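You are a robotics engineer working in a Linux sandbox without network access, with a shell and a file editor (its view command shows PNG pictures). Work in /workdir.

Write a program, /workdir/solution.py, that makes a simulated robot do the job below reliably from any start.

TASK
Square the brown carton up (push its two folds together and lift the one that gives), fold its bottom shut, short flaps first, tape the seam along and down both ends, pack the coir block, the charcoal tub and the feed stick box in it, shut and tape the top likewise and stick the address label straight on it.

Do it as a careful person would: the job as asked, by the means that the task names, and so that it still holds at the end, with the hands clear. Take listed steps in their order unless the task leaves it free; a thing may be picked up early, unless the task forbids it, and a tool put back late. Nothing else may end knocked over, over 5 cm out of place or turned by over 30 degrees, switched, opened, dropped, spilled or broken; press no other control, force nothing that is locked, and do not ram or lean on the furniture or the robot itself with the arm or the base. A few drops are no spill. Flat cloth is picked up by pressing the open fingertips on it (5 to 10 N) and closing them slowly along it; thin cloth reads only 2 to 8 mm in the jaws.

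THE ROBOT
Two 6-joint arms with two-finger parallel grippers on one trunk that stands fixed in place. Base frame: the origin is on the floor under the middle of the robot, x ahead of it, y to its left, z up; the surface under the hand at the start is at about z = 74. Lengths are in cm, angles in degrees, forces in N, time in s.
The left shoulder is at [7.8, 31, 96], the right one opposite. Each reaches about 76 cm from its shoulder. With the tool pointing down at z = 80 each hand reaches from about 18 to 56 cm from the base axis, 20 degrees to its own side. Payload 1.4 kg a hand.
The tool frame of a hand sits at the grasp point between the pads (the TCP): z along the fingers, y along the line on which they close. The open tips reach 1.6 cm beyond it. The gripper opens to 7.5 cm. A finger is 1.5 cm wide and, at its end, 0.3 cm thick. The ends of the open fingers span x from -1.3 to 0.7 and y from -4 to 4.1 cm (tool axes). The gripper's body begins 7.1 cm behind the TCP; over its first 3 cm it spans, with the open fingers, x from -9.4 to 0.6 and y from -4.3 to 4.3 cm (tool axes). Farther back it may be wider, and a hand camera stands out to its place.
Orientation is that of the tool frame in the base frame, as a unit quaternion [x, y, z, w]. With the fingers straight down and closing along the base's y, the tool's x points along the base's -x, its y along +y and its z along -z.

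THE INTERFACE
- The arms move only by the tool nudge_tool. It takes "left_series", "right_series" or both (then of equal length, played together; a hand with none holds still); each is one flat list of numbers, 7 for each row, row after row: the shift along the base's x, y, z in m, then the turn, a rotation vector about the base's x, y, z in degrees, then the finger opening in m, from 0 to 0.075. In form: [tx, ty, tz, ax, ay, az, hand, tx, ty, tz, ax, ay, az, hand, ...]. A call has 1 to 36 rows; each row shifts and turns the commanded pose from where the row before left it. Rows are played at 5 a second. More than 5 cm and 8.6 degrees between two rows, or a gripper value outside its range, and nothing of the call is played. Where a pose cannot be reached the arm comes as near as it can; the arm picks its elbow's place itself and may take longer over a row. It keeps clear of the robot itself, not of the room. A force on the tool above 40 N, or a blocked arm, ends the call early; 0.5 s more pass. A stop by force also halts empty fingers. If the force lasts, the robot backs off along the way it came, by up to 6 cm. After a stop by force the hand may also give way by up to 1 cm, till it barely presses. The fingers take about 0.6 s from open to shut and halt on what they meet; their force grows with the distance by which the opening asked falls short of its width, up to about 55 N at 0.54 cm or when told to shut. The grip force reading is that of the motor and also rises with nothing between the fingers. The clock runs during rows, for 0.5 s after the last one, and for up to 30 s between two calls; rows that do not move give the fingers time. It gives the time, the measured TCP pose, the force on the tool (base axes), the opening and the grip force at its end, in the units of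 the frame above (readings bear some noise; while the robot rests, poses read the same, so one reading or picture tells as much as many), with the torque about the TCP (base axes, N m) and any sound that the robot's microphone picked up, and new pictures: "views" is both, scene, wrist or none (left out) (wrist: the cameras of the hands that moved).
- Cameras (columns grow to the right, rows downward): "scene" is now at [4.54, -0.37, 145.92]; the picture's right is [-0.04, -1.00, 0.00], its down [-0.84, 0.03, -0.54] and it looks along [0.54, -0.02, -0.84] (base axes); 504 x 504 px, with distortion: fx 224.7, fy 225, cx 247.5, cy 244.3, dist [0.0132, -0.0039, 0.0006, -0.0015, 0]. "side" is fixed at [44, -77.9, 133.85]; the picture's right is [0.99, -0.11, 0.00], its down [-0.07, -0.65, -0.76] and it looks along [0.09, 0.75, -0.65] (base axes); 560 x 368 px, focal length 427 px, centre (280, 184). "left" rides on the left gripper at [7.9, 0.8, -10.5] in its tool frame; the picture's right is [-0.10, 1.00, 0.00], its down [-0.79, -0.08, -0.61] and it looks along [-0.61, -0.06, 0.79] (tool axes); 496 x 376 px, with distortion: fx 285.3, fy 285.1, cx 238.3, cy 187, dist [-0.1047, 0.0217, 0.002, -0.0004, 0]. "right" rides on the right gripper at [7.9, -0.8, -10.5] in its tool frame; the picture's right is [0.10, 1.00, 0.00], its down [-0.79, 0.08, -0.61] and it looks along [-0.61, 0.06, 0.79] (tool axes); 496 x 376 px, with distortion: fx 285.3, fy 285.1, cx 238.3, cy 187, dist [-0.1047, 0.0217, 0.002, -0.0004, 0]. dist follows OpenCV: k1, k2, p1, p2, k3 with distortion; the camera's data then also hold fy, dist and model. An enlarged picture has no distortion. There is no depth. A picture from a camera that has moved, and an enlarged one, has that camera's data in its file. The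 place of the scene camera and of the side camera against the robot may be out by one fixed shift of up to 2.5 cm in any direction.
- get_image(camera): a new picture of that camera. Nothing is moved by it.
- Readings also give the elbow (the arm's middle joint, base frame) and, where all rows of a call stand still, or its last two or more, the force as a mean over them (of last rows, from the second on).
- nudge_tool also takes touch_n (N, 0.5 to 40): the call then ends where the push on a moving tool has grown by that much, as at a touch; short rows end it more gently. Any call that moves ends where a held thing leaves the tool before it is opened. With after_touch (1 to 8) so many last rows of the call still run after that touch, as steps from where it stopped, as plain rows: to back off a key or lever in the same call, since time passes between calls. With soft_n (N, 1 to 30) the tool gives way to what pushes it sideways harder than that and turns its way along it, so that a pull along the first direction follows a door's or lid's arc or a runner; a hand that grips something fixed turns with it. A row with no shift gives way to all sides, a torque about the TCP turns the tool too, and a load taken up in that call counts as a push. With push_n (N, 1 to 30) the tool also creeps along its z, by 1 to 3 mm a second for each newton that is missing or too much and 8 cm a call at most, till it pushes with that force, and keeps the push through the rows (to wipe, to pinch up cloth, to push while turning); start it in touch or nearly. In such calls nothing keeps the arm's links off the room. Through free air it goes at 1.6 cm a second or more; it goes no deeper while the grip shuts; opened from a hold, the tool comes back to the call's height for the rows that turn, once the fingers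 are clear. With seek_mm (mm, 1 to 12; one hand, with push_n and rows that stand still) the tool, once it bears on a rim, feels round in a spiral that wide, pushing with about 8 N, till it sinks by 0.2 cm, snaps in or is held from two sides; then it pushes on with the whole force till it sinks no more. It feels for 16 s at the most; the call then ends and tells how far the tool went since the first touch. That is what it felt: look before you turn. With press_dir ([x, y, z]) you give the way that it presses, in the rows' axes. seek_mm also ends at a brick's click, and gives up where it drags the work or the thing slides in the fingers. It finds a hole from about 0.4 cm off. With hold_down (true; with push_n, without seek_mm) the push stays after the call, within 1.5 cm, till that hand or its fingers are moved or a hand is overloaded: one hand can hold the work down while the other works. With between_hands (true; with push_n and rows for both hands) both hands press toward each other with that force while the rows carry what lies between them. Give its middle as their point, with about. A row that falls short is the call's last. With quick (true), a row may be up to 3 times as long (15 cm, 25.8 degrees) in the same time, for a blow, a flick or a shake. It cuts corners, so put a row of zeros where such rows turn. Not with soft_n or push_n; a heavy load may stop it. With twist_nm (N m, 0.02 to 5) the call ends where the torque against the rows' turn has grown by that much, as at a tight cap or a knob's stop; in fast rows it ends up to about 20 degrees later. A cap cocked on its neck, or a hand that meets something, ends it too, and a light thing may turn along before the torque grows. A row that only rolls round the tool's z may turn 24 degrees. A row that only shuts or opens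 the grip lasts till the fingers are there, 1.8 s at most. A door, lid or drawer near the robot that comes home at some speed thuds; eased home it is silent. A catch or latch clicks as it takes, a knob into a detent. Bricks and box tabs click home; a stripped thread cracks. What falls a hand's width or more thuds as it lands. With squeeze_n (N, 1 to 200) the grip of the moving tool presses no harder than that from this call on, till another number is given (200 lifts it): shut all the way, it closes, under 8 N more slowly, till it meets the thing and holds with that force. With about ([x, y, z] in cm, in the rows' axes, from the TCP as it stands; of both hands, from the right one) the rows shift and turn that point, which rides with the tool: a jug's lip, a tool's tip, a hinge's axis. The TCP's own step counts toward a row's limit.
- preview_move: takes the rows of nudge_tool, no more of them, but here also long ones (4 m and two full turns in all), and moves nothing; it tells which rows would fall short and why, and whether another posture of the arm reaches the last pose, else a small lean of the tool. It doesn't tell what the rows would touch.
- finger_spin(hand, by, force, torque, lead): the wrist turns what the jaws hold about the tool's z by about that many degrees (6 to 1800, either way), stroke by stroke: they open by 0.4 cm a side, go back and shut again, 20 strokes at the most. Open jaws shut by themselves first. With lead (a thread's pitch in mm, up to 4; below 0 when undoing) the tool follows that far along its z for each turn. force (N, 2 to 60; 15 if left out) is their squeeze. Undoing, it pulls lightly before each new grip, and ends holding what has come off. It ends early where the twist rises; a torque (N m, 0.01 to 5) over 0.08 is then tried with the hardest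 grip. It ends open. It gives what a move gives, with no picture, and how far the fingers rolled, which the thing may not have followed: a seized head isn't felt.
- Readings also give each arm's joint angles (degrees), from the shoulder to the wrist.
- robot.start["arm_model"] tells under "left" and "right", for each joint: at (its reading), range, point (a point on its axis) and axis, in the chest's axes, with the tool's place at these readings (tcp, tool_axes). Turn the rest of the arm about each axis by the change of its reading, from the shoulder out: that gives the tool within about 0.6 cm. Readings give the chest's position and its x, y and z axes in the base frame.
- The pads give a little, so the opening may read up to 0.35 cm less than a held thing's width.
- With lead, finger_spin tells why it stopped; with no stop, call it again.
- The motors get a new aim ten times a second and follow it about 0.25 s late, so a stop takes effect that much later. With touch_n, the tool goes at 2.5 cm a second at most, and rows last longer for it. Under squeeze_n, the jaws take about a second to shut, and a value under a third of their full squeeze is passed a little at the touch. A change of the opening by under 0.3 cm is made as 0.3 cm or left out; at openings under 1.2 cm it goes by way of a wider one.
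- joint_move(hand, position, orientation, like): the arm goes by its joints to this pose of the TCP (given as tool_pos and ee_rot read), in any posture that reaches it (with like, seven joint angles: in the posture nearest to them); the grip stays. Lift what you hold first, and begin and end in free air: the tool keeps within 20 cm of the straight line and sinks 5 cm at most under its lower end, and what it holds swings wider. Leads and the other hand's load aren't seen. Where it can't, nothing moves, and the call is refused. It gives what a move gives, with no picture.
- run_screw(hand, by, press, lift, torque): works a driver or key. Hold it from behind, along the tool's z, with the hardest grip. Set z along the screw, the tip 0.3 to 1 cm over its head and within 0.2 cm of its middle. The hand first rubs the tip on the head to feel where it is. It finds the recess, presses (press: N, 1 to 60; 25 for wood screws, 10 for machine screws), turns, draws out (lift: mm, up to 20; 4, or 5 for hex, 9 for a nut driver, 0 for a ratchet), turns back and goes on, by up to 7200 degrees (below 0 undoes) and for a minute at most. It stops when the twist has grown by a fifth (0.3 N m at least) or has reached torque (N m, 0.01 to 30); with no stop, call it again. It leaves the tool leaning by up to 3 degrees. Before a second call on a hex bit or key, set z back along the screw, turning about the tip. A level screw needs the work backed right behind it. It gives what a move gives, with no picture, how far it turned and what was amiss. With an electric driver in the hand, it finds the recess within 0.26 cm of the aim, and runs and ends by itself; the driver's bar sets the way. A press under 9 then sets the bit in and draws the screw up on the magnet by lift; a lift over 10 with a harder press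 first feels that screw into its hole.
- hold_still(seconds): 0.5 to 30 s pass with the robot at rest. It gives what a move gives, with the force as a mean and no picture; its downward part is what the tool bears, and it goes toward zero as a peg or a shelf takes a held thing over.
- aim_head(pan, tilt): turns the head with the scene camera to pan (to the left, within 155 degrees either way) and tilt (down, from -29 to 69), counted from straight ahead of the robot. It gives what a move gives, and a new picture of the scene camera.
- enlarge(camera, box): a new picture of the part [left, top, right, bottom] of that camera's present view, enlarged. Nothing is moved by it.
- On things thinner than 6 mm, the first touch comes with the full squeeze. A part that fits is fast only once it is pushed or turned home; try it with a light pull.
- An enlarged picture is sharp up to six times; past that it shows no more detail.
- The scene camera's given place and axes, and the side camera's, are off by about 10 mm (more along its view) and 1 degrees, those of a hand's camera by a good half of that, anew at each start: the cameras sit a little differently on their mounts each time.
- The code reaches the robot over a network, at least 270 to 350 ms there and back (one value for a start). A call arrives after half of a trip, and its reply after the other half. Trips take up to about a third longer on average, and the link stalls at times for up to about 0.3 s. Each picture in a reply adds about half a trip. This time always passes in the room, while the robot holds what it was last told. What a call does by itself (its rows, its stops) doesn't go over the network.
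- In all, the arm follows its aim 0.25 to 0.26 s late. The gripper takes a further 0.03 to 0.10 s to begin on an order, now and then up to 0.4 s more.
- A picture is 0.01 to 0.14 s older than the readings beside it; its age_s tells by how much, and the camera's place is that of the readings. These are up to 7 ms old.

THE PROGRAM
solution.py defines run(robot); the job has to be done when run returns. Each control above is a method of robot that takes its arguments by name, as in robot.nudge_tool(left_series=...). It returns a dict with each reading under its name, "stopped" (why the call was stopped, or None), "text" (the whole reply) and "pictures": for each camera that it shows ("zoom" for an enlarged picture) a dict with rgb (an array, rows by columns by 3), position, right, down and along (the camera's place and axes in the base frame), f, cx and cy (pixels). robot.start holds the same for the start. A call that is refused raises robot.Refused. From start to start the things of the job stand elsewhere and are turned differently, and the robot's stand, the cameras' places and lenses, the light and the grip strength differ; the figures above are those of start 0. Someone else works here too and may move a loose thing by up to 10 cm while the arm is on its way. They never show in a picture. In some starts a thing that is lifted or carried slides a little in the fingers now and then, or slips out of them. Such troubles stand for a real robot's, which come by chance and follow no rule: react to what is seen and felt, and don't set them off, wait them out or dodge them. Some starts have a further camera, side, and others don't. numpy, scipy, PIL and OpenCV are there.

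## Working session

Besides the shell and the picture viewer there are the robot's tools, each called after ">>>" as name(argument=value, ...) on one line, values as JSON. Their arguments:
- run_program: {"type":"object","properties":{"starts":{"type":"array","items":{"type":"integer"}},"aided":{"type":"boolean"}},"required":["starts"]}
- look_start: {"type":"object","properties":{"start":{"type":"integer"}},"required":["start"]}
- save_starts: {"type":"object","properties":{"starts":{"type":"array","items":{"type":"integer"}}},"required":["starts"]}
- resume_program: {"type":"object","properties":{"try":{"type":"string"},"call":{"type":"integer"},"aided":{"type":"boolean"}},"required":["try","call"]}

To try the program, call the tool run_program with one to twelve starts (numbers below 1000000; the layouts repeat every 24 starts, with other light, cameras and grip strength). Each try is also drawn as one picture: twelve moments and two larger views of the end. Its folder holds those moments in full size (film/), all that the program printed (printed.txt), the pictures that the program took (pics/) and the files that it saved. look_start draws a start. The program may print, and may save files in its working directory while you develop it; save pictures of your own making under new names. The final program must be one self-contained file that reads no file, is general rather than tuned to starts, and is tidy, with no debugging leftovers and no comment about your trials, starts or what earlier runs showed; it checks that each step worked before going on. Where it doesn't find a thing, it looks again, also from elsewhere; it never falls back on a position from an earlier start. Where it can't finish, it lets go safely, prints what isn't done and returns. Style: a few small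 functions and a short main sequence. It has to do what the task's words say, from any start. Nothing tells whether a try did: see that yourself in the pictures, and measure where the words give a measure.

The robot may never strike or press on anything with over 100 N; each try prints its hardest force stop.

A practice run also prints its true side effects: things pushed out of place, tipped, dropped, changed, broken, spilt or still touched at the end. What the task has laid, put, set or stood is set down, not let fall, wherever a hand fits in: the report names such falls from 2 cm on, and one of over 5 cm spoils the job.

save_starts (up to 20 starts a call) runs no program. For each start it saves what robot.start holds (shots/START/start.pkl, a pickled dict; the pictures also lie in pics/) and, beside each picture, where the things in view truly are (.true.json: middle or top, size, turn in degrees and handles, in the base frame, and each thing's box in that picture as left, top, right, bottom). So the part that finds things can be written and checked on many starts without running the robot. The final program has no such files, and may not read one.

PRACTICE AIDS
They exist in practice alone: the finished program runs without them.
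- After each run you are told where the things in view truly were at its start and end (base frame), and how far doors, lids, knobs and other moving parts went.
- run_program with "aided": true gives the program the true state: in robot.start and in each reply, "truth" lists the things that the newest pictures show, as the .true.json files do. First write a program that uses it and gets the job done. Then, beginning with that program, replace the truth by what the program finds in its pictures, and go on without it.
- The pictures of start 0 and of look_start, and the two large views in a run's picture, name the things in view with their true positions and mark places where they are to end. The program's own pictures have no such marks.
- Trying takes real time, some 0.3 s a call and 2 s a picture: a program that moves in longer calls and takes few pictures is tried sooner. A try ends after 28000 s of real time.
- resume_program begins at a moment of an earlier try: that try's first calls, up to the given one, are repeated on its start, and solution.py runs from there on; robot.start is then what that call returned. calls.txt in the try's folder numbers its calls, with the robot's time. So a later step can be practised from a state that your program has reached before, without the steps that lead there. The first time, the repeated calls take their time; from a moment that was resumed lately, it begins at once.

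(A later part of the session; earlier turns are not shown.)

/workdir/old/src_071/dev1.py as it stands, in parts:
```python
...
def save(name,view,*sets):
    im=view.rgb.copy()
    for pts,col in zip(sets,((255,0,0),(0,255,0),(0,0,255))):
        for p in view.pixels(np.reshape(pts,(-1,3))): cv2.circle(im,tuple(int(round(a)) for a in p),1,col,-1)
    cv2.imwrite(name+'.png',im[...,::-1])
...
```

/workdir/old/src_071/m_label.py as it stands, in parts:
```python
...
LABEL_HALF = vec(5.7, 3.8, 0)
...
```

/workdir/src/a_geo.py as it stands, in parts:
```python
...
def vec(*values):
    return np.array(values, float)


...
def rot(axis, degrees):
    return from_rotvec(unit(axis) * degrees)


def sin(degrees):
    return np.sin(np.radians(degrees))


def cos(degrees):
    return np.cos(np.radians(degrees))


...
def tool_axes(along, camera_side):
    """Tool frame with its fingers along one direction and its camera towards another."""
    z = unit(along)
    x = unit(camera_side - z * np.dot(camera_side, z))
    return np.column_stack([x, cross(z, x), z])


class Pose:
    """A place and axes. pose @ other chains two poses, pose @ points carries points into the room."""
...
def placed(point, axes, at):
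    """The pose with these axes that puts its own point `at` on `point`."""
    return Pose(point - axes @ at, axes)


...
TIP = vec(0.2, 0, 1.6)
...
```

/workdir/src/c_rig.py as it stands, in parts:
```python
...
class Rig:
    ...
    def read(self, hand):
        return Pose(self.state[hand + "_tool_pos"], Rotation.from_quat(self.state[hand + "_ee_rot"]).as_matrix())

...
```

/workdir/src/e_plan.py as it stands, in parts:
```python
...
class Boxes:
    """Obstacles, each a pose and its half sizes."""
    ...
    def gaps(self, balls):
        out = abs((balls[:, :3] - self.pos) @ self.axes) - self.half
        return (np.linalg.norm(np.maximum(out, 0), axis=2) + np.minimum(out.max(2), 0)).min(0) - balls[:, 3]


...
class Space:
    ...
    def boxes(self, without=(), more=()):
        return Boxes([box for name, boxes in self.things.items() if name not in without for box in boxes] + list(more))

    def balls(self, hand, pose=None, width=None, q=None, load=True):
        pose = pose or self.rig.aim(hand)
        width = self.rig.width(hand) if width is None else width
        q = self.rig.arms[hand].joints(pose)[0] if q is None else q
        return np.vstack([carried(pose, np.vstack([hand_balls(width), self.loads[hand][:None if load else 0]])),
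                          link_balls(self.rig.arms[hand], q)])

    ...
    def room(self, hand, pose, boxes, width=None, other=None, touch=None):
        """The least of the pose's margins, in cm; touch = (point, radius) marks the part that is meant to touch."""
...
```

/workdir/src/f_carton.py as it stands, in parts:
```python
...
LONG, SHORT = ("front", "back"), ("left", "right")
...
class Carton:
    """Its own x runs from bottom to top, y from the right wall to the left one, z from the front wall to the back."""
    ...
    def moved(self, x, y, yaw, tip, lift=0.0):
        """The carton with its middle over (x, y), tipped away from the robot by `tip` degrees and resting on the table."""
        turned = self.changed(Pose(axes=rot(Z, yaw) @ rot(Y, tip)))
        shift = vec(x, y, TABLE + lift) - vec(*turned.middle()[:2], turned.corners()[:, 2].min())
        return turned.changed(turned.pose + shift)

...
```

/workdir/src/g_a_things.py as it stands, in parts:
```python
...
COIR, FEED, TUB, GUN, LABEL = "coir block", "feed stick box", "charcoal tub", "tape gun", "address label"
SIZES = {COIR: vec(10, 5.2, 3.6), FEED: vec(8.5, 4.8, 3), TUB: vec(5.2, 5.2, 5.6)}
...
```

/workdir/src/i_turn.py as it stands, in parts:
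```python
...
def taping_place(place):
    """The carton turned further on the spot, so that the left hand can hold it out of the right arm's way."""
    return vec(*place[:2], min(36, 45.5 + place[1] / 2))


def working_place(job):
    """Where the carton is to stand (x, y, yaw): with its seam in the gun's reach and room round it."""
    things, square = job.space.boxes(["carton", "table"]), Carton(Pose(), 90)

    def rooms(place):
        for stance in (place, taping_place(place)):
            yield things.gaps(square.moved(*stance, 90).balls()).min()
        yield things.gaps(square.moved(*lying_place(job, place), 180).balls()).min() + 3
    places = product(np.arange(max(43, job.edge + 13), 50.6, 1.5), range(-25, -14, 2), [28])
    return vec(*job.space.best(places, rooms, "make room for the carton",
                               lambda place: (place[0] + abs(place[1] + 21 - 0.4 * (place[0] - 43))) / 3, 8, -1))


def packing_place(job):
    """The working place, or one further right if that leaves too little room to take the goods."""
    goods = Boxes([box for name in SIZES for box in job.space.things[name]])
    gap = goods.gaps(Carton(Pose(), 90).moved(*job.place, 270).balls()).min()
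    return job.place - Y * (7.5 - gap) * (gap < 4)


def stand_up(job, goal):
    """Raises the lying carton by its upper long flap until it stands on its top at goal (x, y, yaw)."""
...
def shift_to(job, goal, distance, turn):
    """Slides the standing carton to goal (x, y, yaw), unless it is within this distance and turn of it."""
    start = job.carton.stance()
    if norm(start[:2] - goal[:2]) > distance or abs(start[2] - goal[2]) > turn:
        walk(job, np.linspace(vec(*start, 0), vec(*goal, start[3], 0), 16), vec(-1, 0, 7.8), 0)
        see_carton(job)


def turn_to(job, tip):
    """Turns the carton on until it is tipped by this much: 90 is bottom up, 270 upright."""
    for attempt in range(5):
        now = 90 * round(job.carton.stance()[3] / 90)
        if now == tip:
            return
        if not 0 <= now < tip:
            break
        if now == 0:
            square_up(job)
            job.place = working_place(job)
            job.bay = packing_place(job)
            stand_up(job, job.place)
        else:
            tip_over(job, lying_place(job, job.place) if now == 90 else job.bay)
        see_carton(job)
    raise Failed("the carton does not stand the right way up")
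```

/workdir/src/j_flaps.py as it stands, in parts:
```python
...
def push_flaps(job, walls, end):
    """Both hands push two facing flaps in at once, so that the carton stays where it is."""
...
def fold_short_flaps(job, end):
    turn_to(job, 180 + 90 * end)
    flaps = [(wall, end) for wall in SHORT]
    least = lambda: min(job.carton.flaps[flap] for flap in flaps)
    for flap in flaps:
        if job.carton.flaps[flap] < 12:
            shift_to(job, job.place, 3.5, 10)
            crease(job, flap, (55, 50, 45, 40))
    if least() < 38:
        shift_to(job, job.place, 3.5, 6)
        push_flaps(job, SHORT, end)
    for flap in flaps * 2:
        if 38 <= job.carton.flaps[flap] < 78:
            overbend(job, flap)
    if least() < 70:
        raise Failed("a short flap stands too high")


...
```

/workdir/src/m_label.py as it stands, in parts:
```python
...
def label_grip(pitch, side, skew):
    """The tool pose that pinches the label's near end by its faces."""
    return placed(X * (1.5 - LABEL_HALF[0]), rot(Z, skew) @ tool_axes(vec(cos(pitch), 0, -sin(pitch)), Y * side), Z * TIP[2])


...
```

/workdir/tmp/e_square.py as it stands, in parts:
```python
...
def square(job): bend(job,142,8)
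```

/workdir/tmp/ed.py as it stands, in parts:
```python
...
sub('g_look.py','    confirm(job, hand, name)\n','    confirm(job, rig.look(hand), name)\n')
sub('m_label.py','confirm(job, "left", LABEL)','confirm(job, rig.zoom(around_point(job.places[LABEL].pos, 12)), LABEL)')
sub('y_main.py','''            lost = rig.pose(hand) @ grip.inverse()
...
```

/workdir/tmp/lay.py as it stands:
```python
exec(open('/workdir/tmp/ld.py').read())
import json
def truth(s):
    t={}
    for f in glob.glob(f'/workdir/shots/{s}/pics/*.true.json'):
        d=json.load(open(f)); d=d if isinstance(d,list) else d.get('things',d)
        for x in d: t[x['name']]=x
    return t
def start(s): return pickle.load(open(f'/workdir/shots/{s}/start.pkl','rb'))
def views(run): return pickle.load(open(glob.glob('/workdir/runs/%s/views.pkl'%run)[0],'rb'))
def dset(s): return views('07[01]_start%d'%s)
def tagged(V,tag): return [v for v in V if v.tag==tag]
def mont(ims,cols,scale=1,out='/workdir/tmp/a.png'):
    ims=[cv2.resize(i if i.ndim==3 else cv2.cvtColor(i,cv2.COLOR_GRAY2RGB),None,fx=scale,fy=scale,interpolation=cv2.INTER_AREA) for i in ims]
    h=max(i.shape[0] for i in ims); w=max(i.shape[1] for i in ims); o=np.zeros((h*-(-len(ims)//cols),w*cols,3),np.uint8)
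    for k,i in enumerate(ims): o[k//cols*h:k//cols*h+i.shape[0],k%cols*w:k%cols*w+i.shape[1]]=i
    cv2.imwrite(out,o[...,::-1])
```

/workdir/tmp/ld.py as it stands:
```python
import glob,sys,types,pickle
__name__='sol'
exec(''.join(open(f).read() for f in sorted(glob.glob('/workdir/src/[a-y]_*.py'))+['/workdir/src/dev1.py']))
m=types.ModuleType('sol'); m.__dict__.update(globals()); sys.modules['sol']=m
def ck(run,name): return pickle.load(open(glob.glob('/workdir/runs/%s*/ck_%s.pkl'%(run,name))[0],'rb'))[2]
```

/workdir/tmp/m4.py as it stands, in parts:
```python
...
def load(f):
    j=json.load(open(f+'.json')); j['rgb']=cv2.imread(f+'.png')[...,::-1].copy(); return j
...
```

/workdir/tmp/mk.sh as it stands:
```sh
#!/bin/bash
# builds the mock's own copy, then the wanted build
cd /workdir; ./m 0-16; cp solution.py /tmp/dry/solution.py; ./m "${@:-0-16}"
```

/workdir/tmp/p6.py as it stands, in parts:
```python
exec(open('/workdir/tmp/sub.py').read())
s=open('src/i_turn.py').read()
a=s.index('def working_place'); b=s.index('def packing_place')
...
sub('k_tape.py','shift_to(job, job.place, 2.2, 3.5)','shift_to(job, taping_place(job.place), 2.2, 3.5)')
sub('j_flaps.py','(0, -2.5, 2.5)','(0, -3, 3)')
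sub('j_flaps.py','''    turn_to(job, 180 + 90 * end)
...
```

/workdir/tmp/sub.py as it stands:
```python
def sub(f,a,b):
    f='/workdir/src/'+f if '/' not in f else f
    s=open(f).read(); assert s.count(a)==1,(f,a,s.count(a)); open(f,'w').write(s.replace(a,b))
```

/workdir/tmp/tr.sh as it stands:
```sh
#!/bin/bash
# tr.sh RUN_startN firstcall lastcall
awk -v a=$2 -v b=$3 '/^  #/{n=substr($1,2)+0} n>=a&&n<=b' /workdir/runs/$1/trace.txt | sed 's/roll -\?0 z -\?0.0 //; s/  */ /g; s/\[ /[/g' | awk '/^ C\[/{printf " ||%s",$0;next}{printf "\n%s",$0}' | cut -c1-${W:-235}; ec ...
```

View /workdir/tmp/a.png

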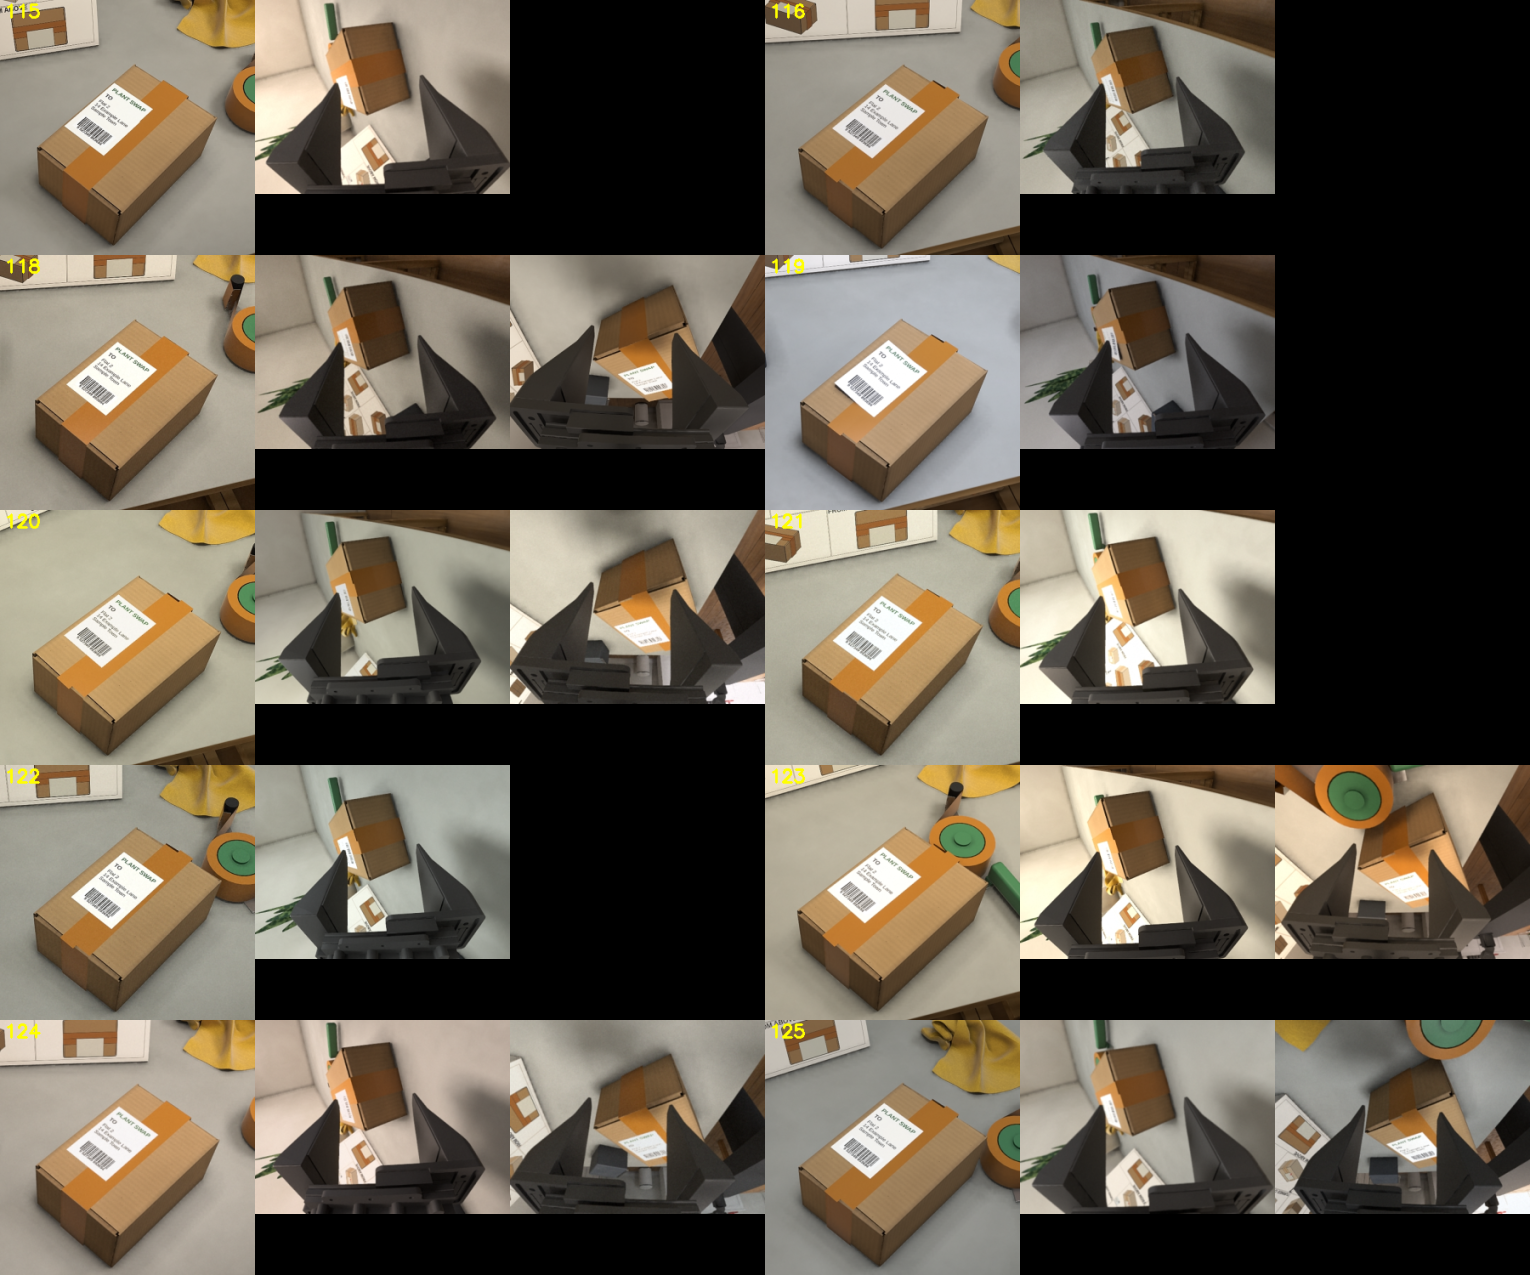

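```bash
cd /workdir; W=220 tmp/tr.sh 093_start119 645 672; ls runs/093_start119 runs/093_start119/pics | tail -22
```

```text
 #645 t2187 fingertip_on_label:2370 trav. R tip[51.2 -24.6 87. ] lag[-0. 0.2 0.4] F[-8. 1. -0.] w0.00 || C[47.9 -24.1 31.2 270. ] ang 88 bb=90 fb=90 lb=90 bt=90 ft=90 lt=90 rt=90
 #646 t2190 fingertip_on_label:2371 touc. R tip[51.2 -24.6 84.9] lag[0. 0. 0.] F[-3. 1. 0.] w0.00 || C[47.9 -24.1 31.2 270. ] ang 88 bb=90 fb=90 lb=90 bt=90 ft=90 lt=90 rt=90
 #647 t2191 fingertip_on_label:2371 touc. R tip[51.2 -24.5 84.8] lag[0. 0. 0.] F[1. 0. 2.] w0.00 || C[47.9 -24.1 31.2 270. ] ang 88 bb=90 fb=90 lb=90 bt=90 ft=90 lt=90 rt=90
 #648 t2193 lay_label:2387 _mv2. R tip[51.2 -24.7 84.6] lag[0. 0.5 0.8] F[-2. 0. 11.] w0.00 || C[47.9 -24.1 31.2 270. ] ang 88 bb=90 fb=90 lb=90 bt=90 ft=90 lt=90 rt=90
 #649 t2194 lay_label:2388 set_. L tip[48. -19.3 85.8] lag[0.1 -0. 0.1] F[0. -1. -1.] w1.24 || C[47.9 -24.1 31.2 270. ] ang 88 bb=90 fb=90 lb=90 bt=90 ft=90 lt=90 rt=90
 #650 t2198 lay_label:2389 _mv2. L tip[43.1 -11.7 89.9] lag[0.1 -0.1 -0.1] F[2. -2. -0.] w1.24 || C[47.9 -24.1 31.2 270. ] ang 88 bb=90 fb=90 lb=90 bt=90 ft=90 lt=90 rt=90
 #651 t2200 lay_label:2390 _mv2. R tip[51.4 -25. 87.8] lag[0.1 -0.2 -0. ] F[-4. -0. -1.] w0.00 || C[47.9 -24.1 31.2 270. ] ang 88 bb=90 fb=90 lb=90 bt=90 ft=90 lt=90 rt=90
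 #653 t2207 see_carton:1355 park. L tip[23.4 41.1 97.7] lag[0.1 -0. 0. ] F[1. 0. -1.] w1.24 || C[47.9 -24.1 31.2 270. ] ang 88 bb=90 fb=90 lb=90 bt=90 ft=90 lt=90 rt=90
 #654 t2213 see_carton:1355 park. R tip[20.2 -56.3 98.2] lag[0.1 -0.3 -0.1] F[1. -1. -1.] w0.00 || C[47.9 -24.1 31.1 270. ] roll 0 z -0.1 ang 88 bt=90 rt=90
 saw C[47.6 -24.1 32. 270. ] ang 88 bb=90 fb=90 lb=90 rb=90 bt=90 ft=90 lt=90 rt=90 q0.83 err [-0.3 -0. 0.9 -0. ] ang +0 
-- 15 lay the label on done, call 657, t 2213, real 4803
 > press the label on (array([0., 0., -1.]), array([0.3, -1. , 0. ])) room 2.5 0s
 #658 t2224 fingertip_on_label:2370 trav. R tip[48.6 -33.3 90. ] lag[0. -0.2 -0.1] F[2. -1. 0.] w0.00 || C[47.9 -24.1 31.2 270. ] ang 88 bb=90 fb=90 lb=90 bt=90 ft=90 lt=90 rt=90
 #659 t2226 fingertip_on_label:2370 trav. R tip[50.2 -23.2 86.7] lag[-0. -0.2 0. ] F[1. -0. 0.] w0.00 || C[47.9 -24.1 31.2 270. ] ang 88 bb=90 fb=90 lb=90 bt=90 ft=90 lt=90 rt=90
 #660 t2229 fingertip_on_label:2371 touc. R tip[50.2 -23.2 84.8] lag[0. 0. 0.] F[-3. -1. -0.] w0.00 || C[47.9 -24.1 31.2 270. ] ang 88 bb=90 fb=90 lb=90 bt=90 ft=90 lt=90 rt=90
 #661 t2230 fingertip_on_label:2371 touc. R tip[50.1 -23.3 84.8] lag[0. 0. 0.] F[-3. 1. 1.] w0.00 || C[47.9 -24.1 31.2 270. ] ang 88 bb=90 fb=90 lb=90 bt=90 ft=90 lt=90 rt=90
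 #662 t2239 press_label:2401 _mv2. R tip[48.9 -20.8 86.4] lag[0. 0.1 -0.2] F[4. 2. -0.] w0.00 || C[47.9 -24.1 31.2 270. ] ang 88 bb=90 fb=90 lb=90 bt=90 ft=90 lt=90 rt=90
 #663 t2247 press_label:2401 _mv2. R tip[47.2 -18.7 84.5] lag[0.3 -0. 0.7] F[2. 1. 13.] w0.00 || C[47.9 -24.1 31.2 270. ] ang 88 bb=90 fb=90 lb=90 bt=90 ft=90 lt=90 rt=90
 #664 t2255 press_label:2401 _mv2. R tip[51. -24.7 84.6] lag[0.3 0. 0.8] F[1. 0. 15.] w0.00 || C[47.9 -24.1 31.2 270. ] ang 88 bb=90 fb=90 lb=90 bt=90 ft=90 lt=90 rt=90
 #665 t2263 press_label:2401 _mv2. R tip[52.5 -26.7 85.4] lag[-0. 0.2 -0.2] F[-4. -0. -1.] w0.00 || C[47.9 -24.1 31.2 270. ] ang 88 bb=90 fb=90 lb=90 bt=90 ft=90 lt=90 rt=90
 #666 t2269 press_label:2401 _mv2. R tip[55.3 -25.3 88.5] lag[0.1 0.2 -0.1] F[-7. -1. -1.] w0.00 || C[47.9 -24.1 31.2 270. ] ang 88 bb=90 fb=90 lb=90 bt=90 ft=90 lt=90 rt=90
 #667 t2277 press_label:2402 park. R tip[21.4 -56.1 98. ] lag[0.1 0.1 -0.1] F[-3. 3. -2.] w0.00 || C[47.9 -24.1 31.1 270. ] roll 0 z -0.1 ang 88 bt=90 rt=90
 #668 t2279 press_label:2402 park. R tip[20.2 -56.1 98.2] lag[0. -0. -0.1] F[1. -0. 1.] w0.00 || C[47.9 -24.1 31.1 270. ] roll 0 z -0.1 ang 88 bt=90 rt=90
-- 16 press the label on done, call 669, t 2279, real 4891
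 #670 t2286 extra:2627 trav. L tip[36.4 -3.5 86.5] lag[0. 0. 0.] F[-0. -0. 0.] w7.50 || C[47.9 -24.1 31.3 270. ] ang 88 bb=90 fb=90 lb=90 bt=90 ft=90 lt=90 rt=90
 #672 t2292 extra:2627 park. L tip[23.2 41.1 97.6] lag[-0. -0.1 -0.1] F[2. -1. -1.] w7.50 || C[47.9 -24.1 31.1 270. ] roll 0 z -0.1 ang 88 bt=90 rt=90
no look found no way to look

698_zoom.json
698_zoom.png
699_zoom.json
699_zoom.png
700_zoom.json
700_zoom.png
703_zoom.json
703_zoom.png
708_zoom.json
708_zoom.png
717_zoom.json
717_zoom.png
720_zoom.json
720_zoom.png
721_zoom.json
721_zoom.png
722_zoom.json
722_zoom.png
735_zoom.json
735_zoom.png
737_left.json
737_left.png
```

```bash
cd /workdir; python - <<'E'
from PIL import Image
import glob
d='runs/093_start119/pics/'
ims=[Image.open(d+f).convert('RGB') for f in ('721_zoom.png','722_zoom.png','735_zoom.png','737_left.png')]
print([i.size for i in ims])
W=Image.new('RGB',(1600,1000))
W.paste(ims[1].resize((800,800),Image.LANCZOS),(0,0))
W.paste(ims[2].resize((800,800),Image.LANCZOS),(800,0))
W.paste(ims[3].crop((110,90,250,230)).resize((200,200),Image.LANCZOS),(0,800))
W.save('tmp/a.png')
E
cat runs/093_start119/pics/735_zoom.true.json 2>/dev/null | head -50; sed -n 1,40p tmp/lab.py
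```

```text
[(560, 368), (504, 504), (504, 504), (496, 376)]
exec(open('/workdir/tmp/lay.py').read())
import os
for d in sorted(sum([glob.glob('/workdir/runs/%s_start*'%a) for a in sys.argv[1:]],[])):
    if not os.path.exists(d+'/views.pkl'): continue
    V=pickle.load(open(d+'/views.pkl','rb'))
    W=[v for v in V if v.tag.startswith('16') and v.source=='scene']
    if not W: continue
    v=W[-1]; c=fit_carton(v.truth,v.prior); s=seam_frame(c,TOP); L=v.truth[LABEL]
    print(os.path.basename(d),'err %.1f'%c.err,'label',(s.inverse()@np.array(L['centre'])).round(1),'yaw %.1f'%wrap(L['yaw']-c.stance()[2],180),'carton est-true',(v.prior.stance()-c.stance()).round(1), {k:L[k] for k in L if k not in('name','centre','yaw','box','size')})
```

View /workdir/tmp/a.png

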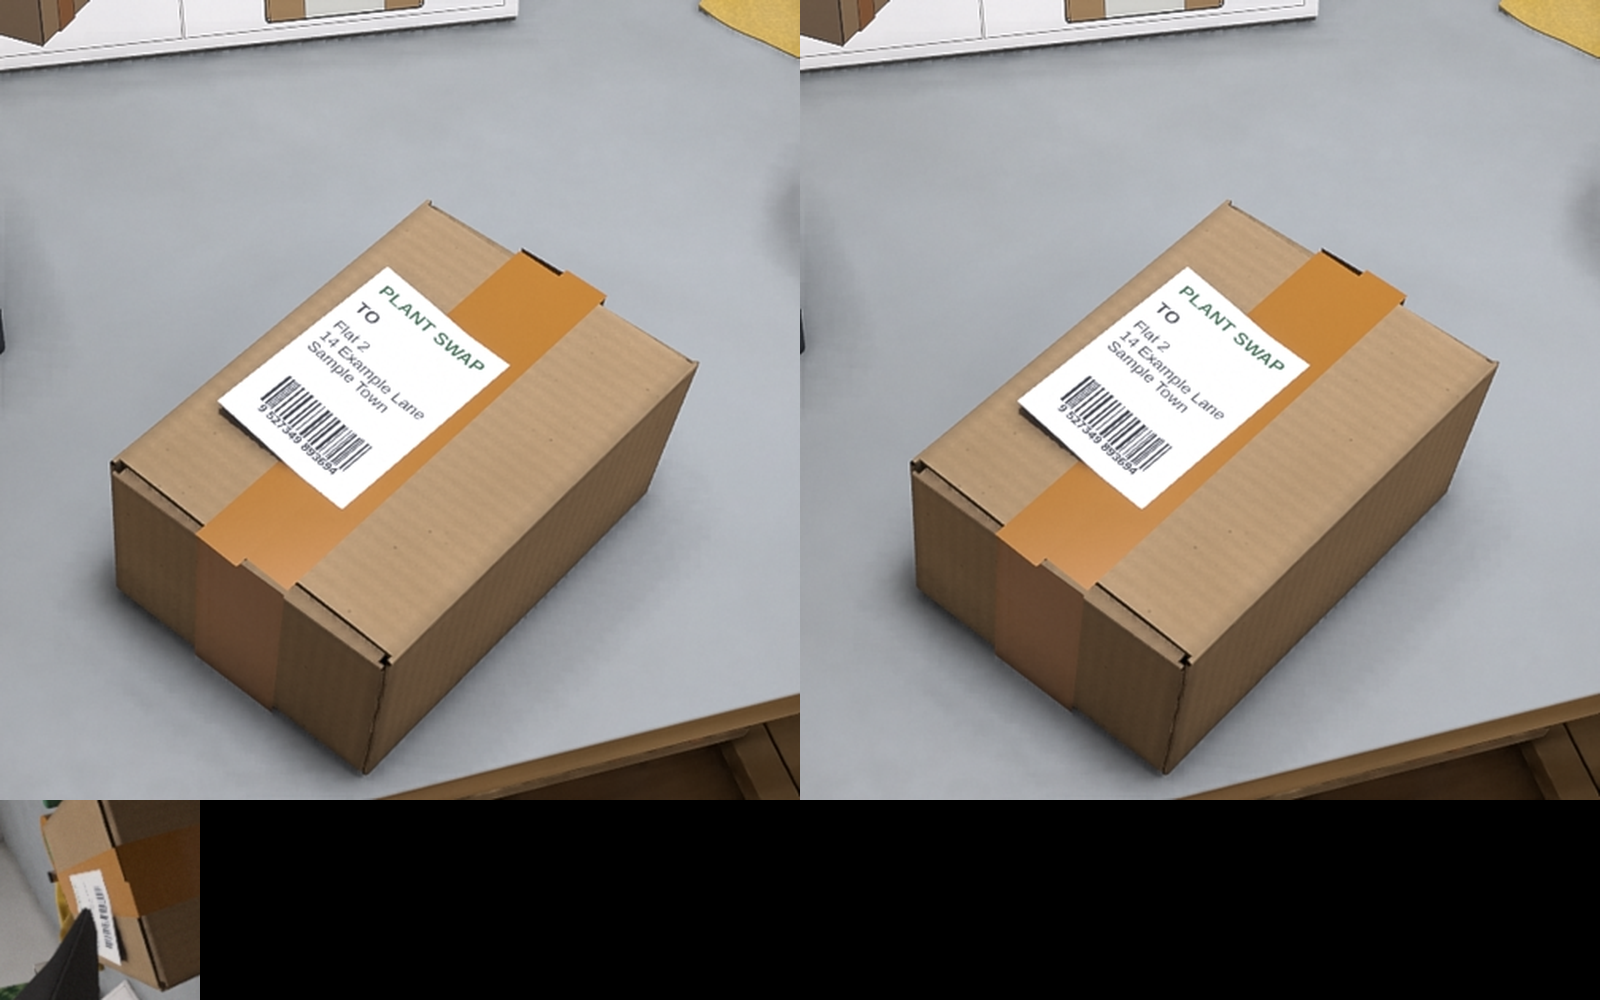

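```bash
cd /workdir; W=150 tmp/tr.sh 093_start119 633 645; echo; W=150 tmp/tr.sh 093_start120 1 2000 | grep -A22 "^-- 14" | cut -c1-130; grep -n "^-- 1[456]" runs/093_start119/printed.txt; python - <<'E'
exec(open('/workdir/tmp/lay.py').read())
V=pickle.load(open('/workdir/runs/093_start119/views.pkl','rb'))
for v in V[-9:]:
    print(v.tag,v.source,{k:v.truth[LABEL][k] for k in v.truth[LABEL] if k not in('name','box')} if LABEL in v.truth else None)
E
```

```text
 #636 t2159 take_label:2348 trav. L tip[60.1 4.5 81.2] lag[0.3 0.3 -0.1] F[1. 0. 1.] w3.00 || C[47.9 -24.1 31.1 270. ] ang 88 bb=90 fb=90 lb=90 bt=90 
 #637 t2161 take_label:2348 trav. L tip[57.3 -0.8 82.3] lag[0.2 0.1 -0.1] F[0. 0. 1.] w3.00 || C[47.9 -24.1 31.1 270. ] ang 88 bb=90 fb=90 lb=90 bt=90
 confirm:1144 addres P(66.8,-2.0,81.5;4) err [0.2 0.1] -0
 #639 t2165 take_label:2350 _mv2. L tip[62.7 -2.2 81.5] lag[0.2 0.2 0. ] F[-2. 1. 2.] w3.00 || C[47.9 -24.1 31.1 270. ] ang 88 bb=90 fb=90 lb=90 bt=90
 #640 t2166 take_label:2351 set_. L tip[62.7 -2.3 81.6] lag[0.2 0.2 0.1] F[-0. 0. 0.] w0.02 || C[47.9 -24.1 31.1 270. ] ang 88 bb=90 fb=90 lb=90 bt=90
 #641 t2171 take_label:2352 _mv2. L tip[52.7 -3. 87. ] lag[0.2 0.1 -0.5] F[1. -0. -1.] w0.02 || C[47.9 -24.1 31.1 270. ] ang 88 bb=90 fb=90 lb=90 bt=9
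 #642 t2176 lay_label:2382 trav. L tip[49.1 -20.7 92.7] lag[0.4 0.1 0.1] F[-3. 3. -0.] w0.02 || C[47.9 -24.1 31.1 270. ] ang 88 bb=90 fb=90 lb=90 bt=9
 #644 t2182 lay_label:2385 _mv2. L tip[48. -19.2 85.6] lag[0.3 0.1 0.1] F[1. -0. 3.] w0.02 || C[47.9 -24.1 31.2 270. ] ang 88 bb=90 fb=90 lb=90 bt=90 
 > press the label on (array([0., 0., -1.]), array([-0.6, 0.8, 0. ])) room 2.8 0s
 #645 t2187 fingertip_on_label:2370 trav. R tip[51.2 -24.6 87. ] lag[-0. 0.2 0.4] F[-8. 1. -0.] w0.00 || C[47.9 -24.1 31.2 270. ] ang 88 bb=90 fb=90 l


-- 14 put the tape gun back done, call 575, t 1882, real 4105
 locate:1102 addres P(63.0,11.9,81.5;7) err [0.1 -0.1] -0
 > take the label 10 28 1 0 room 1.5 0s
 #578 t1894 take_label:2348 trav. L tip[54. 10.3 86.3] lag[0. -0.1 0.2] F[-2. 1. 2.] w3.00 || C[43.8 -22.4 27.8 270.1] ang 87 bb=9
 #579 t1895 take_label:2348 trav. L tip[53.4 10.8 82.6] lag[0. -0.1 0.2] F[0. 1. 2.] w3.00 || C[43.7 -22.4 27.6 270. ] ang 87 bb=9
 confirm:1144 addres P(63.0,11.9,81.5;7) err [0.1 -0.1] -0
 #581 t1900 take_label:2350 _mv2. L tip[58.8 11.5 81.7] lag[0.1 -0.1 0.2] F[-2. 1. 2.] w3.00 || C[43.8 -22.4 27.7 270.1] ang 87 bb
 #582 t1901 take_label:2351 set_. L tip[58.9 11.5 81.8] lag[0.1 -0. 0.3] F[0. -1. 2.] w0.02 || C[43.8 -22.4 27.7 270.1] ang 87 bb=
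 #583 t1906 take_label:2352 _mv2. L tip[49. 10.2 87.5] lag[0.1 -0.2 0. ] F[1. -1. -1.] w0.02 || C[43.7 -22.4 27.6 270. ] ang 87 bb
 #584 t1911 lay_label:2382 trav. L tip[45.7 -18.9 92.8] lag[0.1 0. 0.1] F[3. -4. -2.] w0.02 || C[43.7 -22.4 27.7 270. ] ang 87 bb=
 #586 t1917 lay_label:2385 _mv2. L tip[44.7 -17.4 85.8] lag[0. -0. 0.2] F[1. -1. 0.] w0.02 || C[43.7 -22.4 27.7 270. ] ang 87 bb=9
 > press the label on (array([0., 0., -1.]), array([-0.8, -0.6, 0. ])) room 3.1 0s
 #587 t1922 fingertip_on_label:2370 trav. R tip[47.3 -23.3 86.6] lag[-0.2 -0.1 -0.1] F[-4. -1. -1.] w0.00 || C[43.7 -22.4 27.7 269
 #588 t1925 fingertip_on_label:2371 touc. R tip[47.4 -23.3 84.5] lag[0. 0. 0.] F[-5. -0. -1.] w0.00 || C[43.6 -22.3 27.5 270. ] an
 #589 t1927 fingertip_on_label:2371 touc. R tip[47.4 -23.2 84.5] lag[0. 0. 0.] F[2. 0. 3.] w0.00 || C[43.6 -22.3 27.5 270. ] ang 8
 #590 t1928 lay_label:2387 _mv2. R tip[47.4 -23.2 84.4] lag[-0.2 -0.2 0.7] F[-4. -0. 10.] w0.00 || C[43.6 -22.3 27.5 270. ] ang 87
 #591 t1930 lay_label:2388 set_. L tip[44.6 -17.4 85.6] lag[-0. -0. 0.] F[-1. 0. 0.] w1.22 || C[43.6 -22.3 27.7 270. ] ang 87 fb=9
 #592 t1934 lay_label:2389 _mv2. L tip[40.6 -9.4 90. ] lag[0.1 -0. -0. ] F[2. -4. -2.] w1.22 || C[43.6 -22.3 27.7 270. ] ang 87 bb
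 #593 t1936 lay_label:2390 _mv2. R tip[47.6 -23.3 87.2] lag[0.1 -0.1 -0.3] F[-1. 0. -2.] w0.00 || C[43.6 -22.3 27.7 270. ] ang 87 
 #595 t1944 see_carton:1355 park. L tip[23.7 41.8 97.5] lag[0.1 -0. 0. ] F[1. -1. -2.] w1.22 || C[43.6 -22.3 27.7 270. ] ang 87 bb
 #596 t1949 see_carton:1355 park. R tip[20.7 -56.5 98.2] lag[0.1 -0.2 -0.1] F[2. -3. 2.] w0.00 || C[43.6 -22.3 27.5 270. ] roll -0
 saw C[43.7 -22.4 28.2 270. ] ang 89 bb=90 fb=90 lb=90 rb=90 bt=90 ft=90 lt=90 rt=90 q0.82 err [0.1 -0.1 0.7 -0. ] ang +1 
-- 15 lay the label on done, call 599, t 1949, real 4276
15 label_is_seen:2358 zoom. scene {'centre': [66.6, -2.1, 81.5], 'size': [7.6, 11.4, 0.0], 'yaw': -86.0, 'tilt': 0, 'foot_top_z': [81.4, 81.6]}
15 locate:1099 zoom. scene {'centre': [66.6, -2.1, 81.5], 'size': [7.6, 11.4, 0.0], 'yaw': -86.0, 'tilt': 0, 'foot_top_z': [81.4, 81.6]}
15 take_label:2349 zoom. scene {'centre': [66.6, -2.1, 81.5], 'size': [7.6, 11.4, 0.0], 'yaw': -86.0, 'tilt': 0, 'foot_top_z': [81.4, 81.6]}
15 carton_likenesses:1317 zoom. scene {'centre': [50.7, -23.0, 90.1], 'size': [7.6, 11.4, 0.0], 'yaw': -150.0, 'tilt': 40, 'foot_top_z': [86.2, 93.9]}
15 carton_likenesses:1317 zoom. scene {'centre': [49.6, -22.5, 84.8], 'size': [7.6, 11.4, 0.0], 'yaw': -150.0, 'tilt': 8, 'foot_top_z': [84.5, 85.2]}
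15 carton_likenesses:1317 zoom. scene {'centre': [49.6, -22.5, 84.8], 'size': [7.6, 11.4, 0.0], 'yaw': -150.0, 'tilt': 8, 'foot_top_z': [84.5, 85.2]}
15 label_is_seen:2358 zoom. scene {'centre': [49.6, -22.5, 84.8], 'size': [7.6, 11.4, 0.0], 'yaw': -150.0, 'tilt': 8, 'foot_top_z': [84.5, 85.2]}
16 label_is_seen:2358 zoom. scene {'centre': [49.6, -22.5, 84.8], 'size': [7.6, 11.4, 0.0], 'yaw': -150.0, 'tilt': 8, 'foot_top_z': [84.5, 85.2]}
end extra:2627 look. left {'centre': [49.6, -22.5, 84.8], 'size': [7.6, 11.4, 0.0], 'yaw': -150.0, 'tilt': 8, 'foot_top_z': [84.5, 85.2]}
```

```bash
cd /workdir; for d in runs/09[0-3]_start*; do echo -n "$(basename $d) "; grep -a "> take the label" $d/printed.txt | tr '\n' ' '; echo; done | awk 'NF>1' | cut -c1-90
```

```text
(no output)
```

```bash
cd /workdir; cat tmp/tr.sh; ls runs/093_start119; for d in runs/09[0-3]_start* runs/08[5-8]_start*; do echo -n "$(basename $d) "; cat $d/*.txt $d/*.log 2>/dev/null | grep -a "> take the label" | tr '\n' ' '; echo; done | awk 'NF>1' | cut -c1-90
```

```text
#!/bin/bash
# tr.sh RUN_startN firstcall lastcall
awk -v a=$2 -v b=$3 '/^  #/{n=substr($1,2)+0} n>=a&&n<=b' /workdir/runs/$1/trace.txt | sed 's/roll -\?0 z -\?0.0 //; s/  */ /g; s/\[ /[/g' | awk '/^ C\[/{printf " ||%s",$0;next}{printf "\n%s",$0}' | cut -c1-${W:-235}; echo
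calls.txt
ck_0.pkl
ck_1.pkl
ck_10.pkl
ck_11.pkl
ck_12.pkl
ck_13.pkl
ck_14.pkl
ck_15.pkl
ck_16.pkl
ck_2.pkl
ck_3.pkl
ck_4.pkl
ck_5.pkl
ck_6.pkl
ck_7.pkl
ck_8.pkl
ck_9.pkl
film
film.png
log.txt
pics
printed.txt
solution.py
trace.txt
views.pkl
091_start100    > take the label 20 28 -1 0 room 1.5 0s    > take the label 20 28 -1 0 roo
091_start101    > take the label 20 28 1 0 room 1.5 0s    > take the label 20 28 1 0 room 
091_start102    > take the label 20 28 1 0 room 1.4 0s    > take the label 20 28 1 0 room 
091_start91    > take the label 10 28 1 0 room 1.5 0s    > take the label 10 28 1 0 room 1
091_start92    > take the label 10 28 1 0 room 1.5 0s    > take the label 10 28 1 0 room 1
091_start94    > take the label 10 28 1 0 room 1.5 0s    > take the label 10 28 1 0 room 1
091_start95    > take the label 10 28 -1 -20 room 1.5 0s    > take the label 10 28 -1 -20 
091_start96    > take the label 10 28 1 0 room 1.5 0s    > take the label 10 28 1 0 room 1
091_start97    > take the label 15 28 1 0 room 1.5 0s    > take the label 15 28 1 0 room 1
091_start98    > take the label 10 28 1 0 room 1.5 0s    > take the label 10 28 1 0 room 1
091_start99    > take the label 20 28 1 0 room 1.5 0s    > take the label 20 28 1 0 room 1
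092_start103    > take the label 10 28 -1 -30 room 1.7 0s    > take the label 10 28 -1 -30
092_start104    > take the label 10 28 -1 0 room 1.5 0s    > take the label 10 28 -1 0 roo
092_start105    > take the label 25 28 1 0 room 1.5 0s    > take the label 25 28 1 0 room 
092_start108    > take the label 20 28 -1 0 room 1.5 0s    > take the label 20 28 -1 0 roo
092_start109    > take the label 20 28 -1 0 room 1.5 0s    > take the label 20 28 -1 0 roo
092_start111    > take the label 15 28 1 0 room 1.5 0s    > take the label 15 28 1 0 room 
092_start112    > take the label 10 28 -1 0 room 1.5 0s    > take the label 10 28 -1 0 roo
092_start113    > take the label 35 28 1 0 room 1.5 0s    > take the label 35 28 1 0 room 
092_start114    > take the label 10 28 1 0 room 1.5 0s    > take the label 10 28 1 0 room 
093_start115    > take the label 10 28 1 0 room 1.3 0s    > take the label 10 28 1 0 room 
093_start116    > take the label 10 28 1 0 room 1.5 0s    > take the label 10 28 1 0 room 
093_start118    > take the label 10 28 1 0 room 1.5 0s    > take the label 10 28 1 0 room 
093_start119    > take the label 10 28 -1 -20 room 1.5 0s    > take the label 10 28 -1 -20
093_start120    > take the label 10 28 1 0 room 1.5 0s    > take the label 10 28 1 0 room 
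093_start121    > take the label 15 28 1 0 room 1.5 0s    > take the label 15 28 1 0 room 
093_start122    > take the label 10 28 1 0 room 1.5 0s    > take the label 10 28 1 0 room 
093_start123    > take the label 20 28 1 0 room 1.5 0s    > take the label 20 28 1 0 room 
093_start124    > take the label 20 28 -1 0 room 1.5 0s    > take the label 20 28 -1 0 roo
093_start125    > take the label 20 28 1 0 room 1.5 0s    > take the label 20 28 1 0 room 
093_start126    > take the label 25 28 1 0 room 1.5 0s    > take the label 25 28 1 0 room 
086_start31    > take the label 10 28 -1 -30 room 1.8 0s    > take the label 10 28 -1 -30 
088_start67    > take the label 10 28 1 0 room 1.5 0s    > take the label 10 28 1 0 room 1
088_start68    > take the label 10 28 1 0 room 1.5 0s    > take the label 10 28 1 0 room 1
088_start70    > take the label 10 28 1 0 room 1.5 0s    > take the label 10 28 1 0 room 1
088_start71    > take the label 10 28 -1 -20 room 1.6 0s    > take the label 10 28 -1 -20 
088_start73    > take the label 15 28 1 0 room 1.5 0s    > take the label 15 28 1 0 room 1
088_start74    > take the label 10 28 1 0 room 1.5 0s    > take the label 10 28 1 0 room 1
088_start75    > take the label 20 28 1 0 room 1.5 0s    > take the label 20 28 1 0 room 1
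088_start76    > take the label 20 28 -1 0 room 1.5 0s    > take the label 20 28 -1 0 room
088_start77    > take the label 20 28 1 0 room 1.5 0s    > take the label 20 28 1 0 room 1
088_start78    > take the label 25 28 1 0 room 1.5 0s    > take the label 25 28 1 0 room 1
```

```bash
cd /workdir; grep -n "def tool_axes" -A6 src/a_geo.py; grep -n "job.bay\|job.place\b" src/*.py | cut -c1-170; python - <<'E'
exec(open('/workdir/tmp/sub.py').read())
sub('m_label.py','''    """The tool pose that pinches the label's near end by its faces."""
    return placed(X * (1.5 - LABEL_HALF[0]), rot(Z, skew) @ tool_axes(vec(cos(pitch), 0, -sin(pitch)), Y * side), Z * TIP[2])
''','''    """The tool pose that pinches the label's near end by its faces and bends it down without a twist."""
    return placed(X * (1.5 - LABEL_HALF[0]), rot(Y, pitch) @ rot(Z, skew) @ tool_axes(X, Y * side), Z * TIP[2])
''')
sub('i_turn.py','''        for stance in (place, taping_place(place)):
            yield things.gaps(square.moved(*stance, 90).balls()).min()
''','''        for stance in (place, taping_place(place)):
            gap = things.gaps(square.moved(*stance, 90).balls()).min()
            yield gap + 2 * min(gap - 3, 0)
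''')
sub('i_turn.py','''(place[0] - 43))) / 3, 8, -1))''','''(place[0] - 43))) / 3, 8, -9))''')
sub('i_turn.py','''def packing_place(job):
    """The working place, or one further right if that leaves too little room to take the goods."""
    goods = Boxes([box for name in SIZES for box in job.space.things[name]])
    gap = goods.gaps(Carton(Pose(), 90).moved(*job.place, 270).balls()).min()
    return job.place - Y * (7.5 - gap) * (gap < 4)
''','''def beside_goods(job, room):
    """The working place; if the goods are close to it, one further right that leaves them this much room."""
    goods = Boxes([box for name in SIZES for box in job.space.things[name]])
    gap = goods.gaps(Carton(Pose(), 90).moved(*job.place, 270).balls()).min()
    return job.place - Y * (room - gap) * (gap < 4)
''')
sub('i_turn.py','''            job.bay = packing_place(job)
            stand_up(job, job.place)''','''            job.bay = beside_goods(job, 7.5)
            stand_up(job, beside_goods(job, 4))''')
sub('j_flaps.py','''    if least() < 38:
        shift_to(job, job.place, 3.5, 6)
        push_flaps(job, SHORT, end)
''','''    if least() < 38:
        shift_to(job, job.place, 3.5, 6)
    if 12 <= least() < 38:
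        push_flaps(job, SHORT, end)
''')
E
cat tmp/wp.py; cat tmp/all.sh
```

```text
76:def tool_axes(along, camera_side):
77-    """Tool frame with its fingers along one direction and its camera towards another."""
78-    z = unit(along)
79-    x = unit(camera_side - z * np.dot(camera_side, z))
80-    return np.column_stack([x, cross(z, x), z])
81-
82-
src/i_turn.py:35:    gap = goods.gaps(Carton(Pose(), 90).moved(*job.place, 270).balls()).min()
src/i_turn.py:36:    return job.place - Y * (7.5 - gap) * (gap < 4)
src/i_turn.py:146:            job.place = working_place(job)
src/i_turn.py:147:            job.bay = packing_place(job)
src/i_turn.py:148:            stand_up(job, job.place)
src/i_turn.py:150:            tip_over(job, lying_place(job, job.place) if now == 90 else job.bay)
src/j_flaps.py:109:            shift_to(job, job.place, 3.5, 10)
src/j_flaps.py:112:        shift_to(job, job.place, 3.5, 6)
src/j_flaps.py:123:    shift_to(job, job.place, 3.5, 10)
src/k_tape.py:256:    shift_to(job, taping_place(job.place), 2.2, 3.5)
src/l_pack.py:158:        shift_to(job, job.bay, 4, 7)
exec(open('/workdir/tmp/lay.py').read())
for run in sys.argv[1:]:
    job=ck(run,2); sq=Carton(Pose(),90); print(run,'edge',job.edge,{k:np.round(v.pos[:2],1).tolist() for k,v in job.places.items()})
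    names=[n for n in job.space.things if n not in('carton','table')]
    for place in product(np.arange(max(43, job.edge + 13), 50.6, 1.5)[:3], range(-27, -16, 2), [28]):
        out=[]
        for C in (sq.moved(*place,90),sq.moved(*taping_place(place),90),sq.moved(*lying_place(job,place),180)):
            g={n:Boxes(job.space.things[n]).gaps(C.balls()).min() for n in names}; s=sorted(g,key=g.get)[:2]
            out.append(' '.join('%s %.1f'%(str(n)[:6],g[n]) for n in s))
        print('  ',np.round(place[:2],1),' | '.join(out))
#!/bin/bash
# dry run on all layouts
cd /workdir; seq 0 23 | xargs -P2 -I{} sh -c "OMP_NUM_THREADS=1 OPENBLAS_NUM_THREADS=1 python tmp/dry.py {} $* > /tmp/dry/o_{}.txt 2>&1"
for s in $(seq 0 23); do grep -v '^$' /tmp/dry/o_$s.txt | grep -v 'no take the \(coir\|feed\|char\)' | grep -v '^ *\(File\|\^\|~\|Trace\)' | cut -c1-200 | head -${N:-5}; done
```

```bash
cd /workdir; tmp/mk.sh 0-16; cat > tmp/wp2.py <<'E'
exec(open('/workdir/tmp/lay.py').read())
import os
runs=sorted(glob.glob('/workdir/runs/09[1-3]_start*'),key=lambda d:int(d.split('start')[1])%24)
for d in runs:
    run=os.path.basename(d)
    try: job=ck(run,2)
    except Exception as e: print(run,'no ck'); continue
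    job.space.variety=0
    p=working_place(job); job.place=p
    old=ck(run,3).place if os.path.exists(d+'/ck_3.pkl') else None
    things=job.space.boxes(['carton','table']); sq=Carton(Pose(),90)
    g=lambda s:things.gaps(sq.moved(*s,90).balls()).min()
    u=beside_goods(job,4)
    print(int(run.split('start')[1])%24,run,'old',None if old is None else np.round(old[:2],1),'new',np.round(p[:2],1),'gap %.1f tap %.1f'%(g(p),g(taping_place(p))),'stand',np.round(u[:2],1),'gap %.1f'%g(u),'bay',np.round(beside_goods(job,7.5)[:2],1))
E
python tmp/wp2.py 2>&1 | grep -v "^ *>"
```

```text
Traceback (most recent call last):
  File "/workdir/tmp/wp2.py", line 9, in <module>
    p=working_place(job); job.place=p
  File "<string>", line 1581, in working_place
  File "<string>", line 2555, in _best2
  File "<string>", line 812, in best
AttributeError: 'Space' object has no attribute 'random'
```

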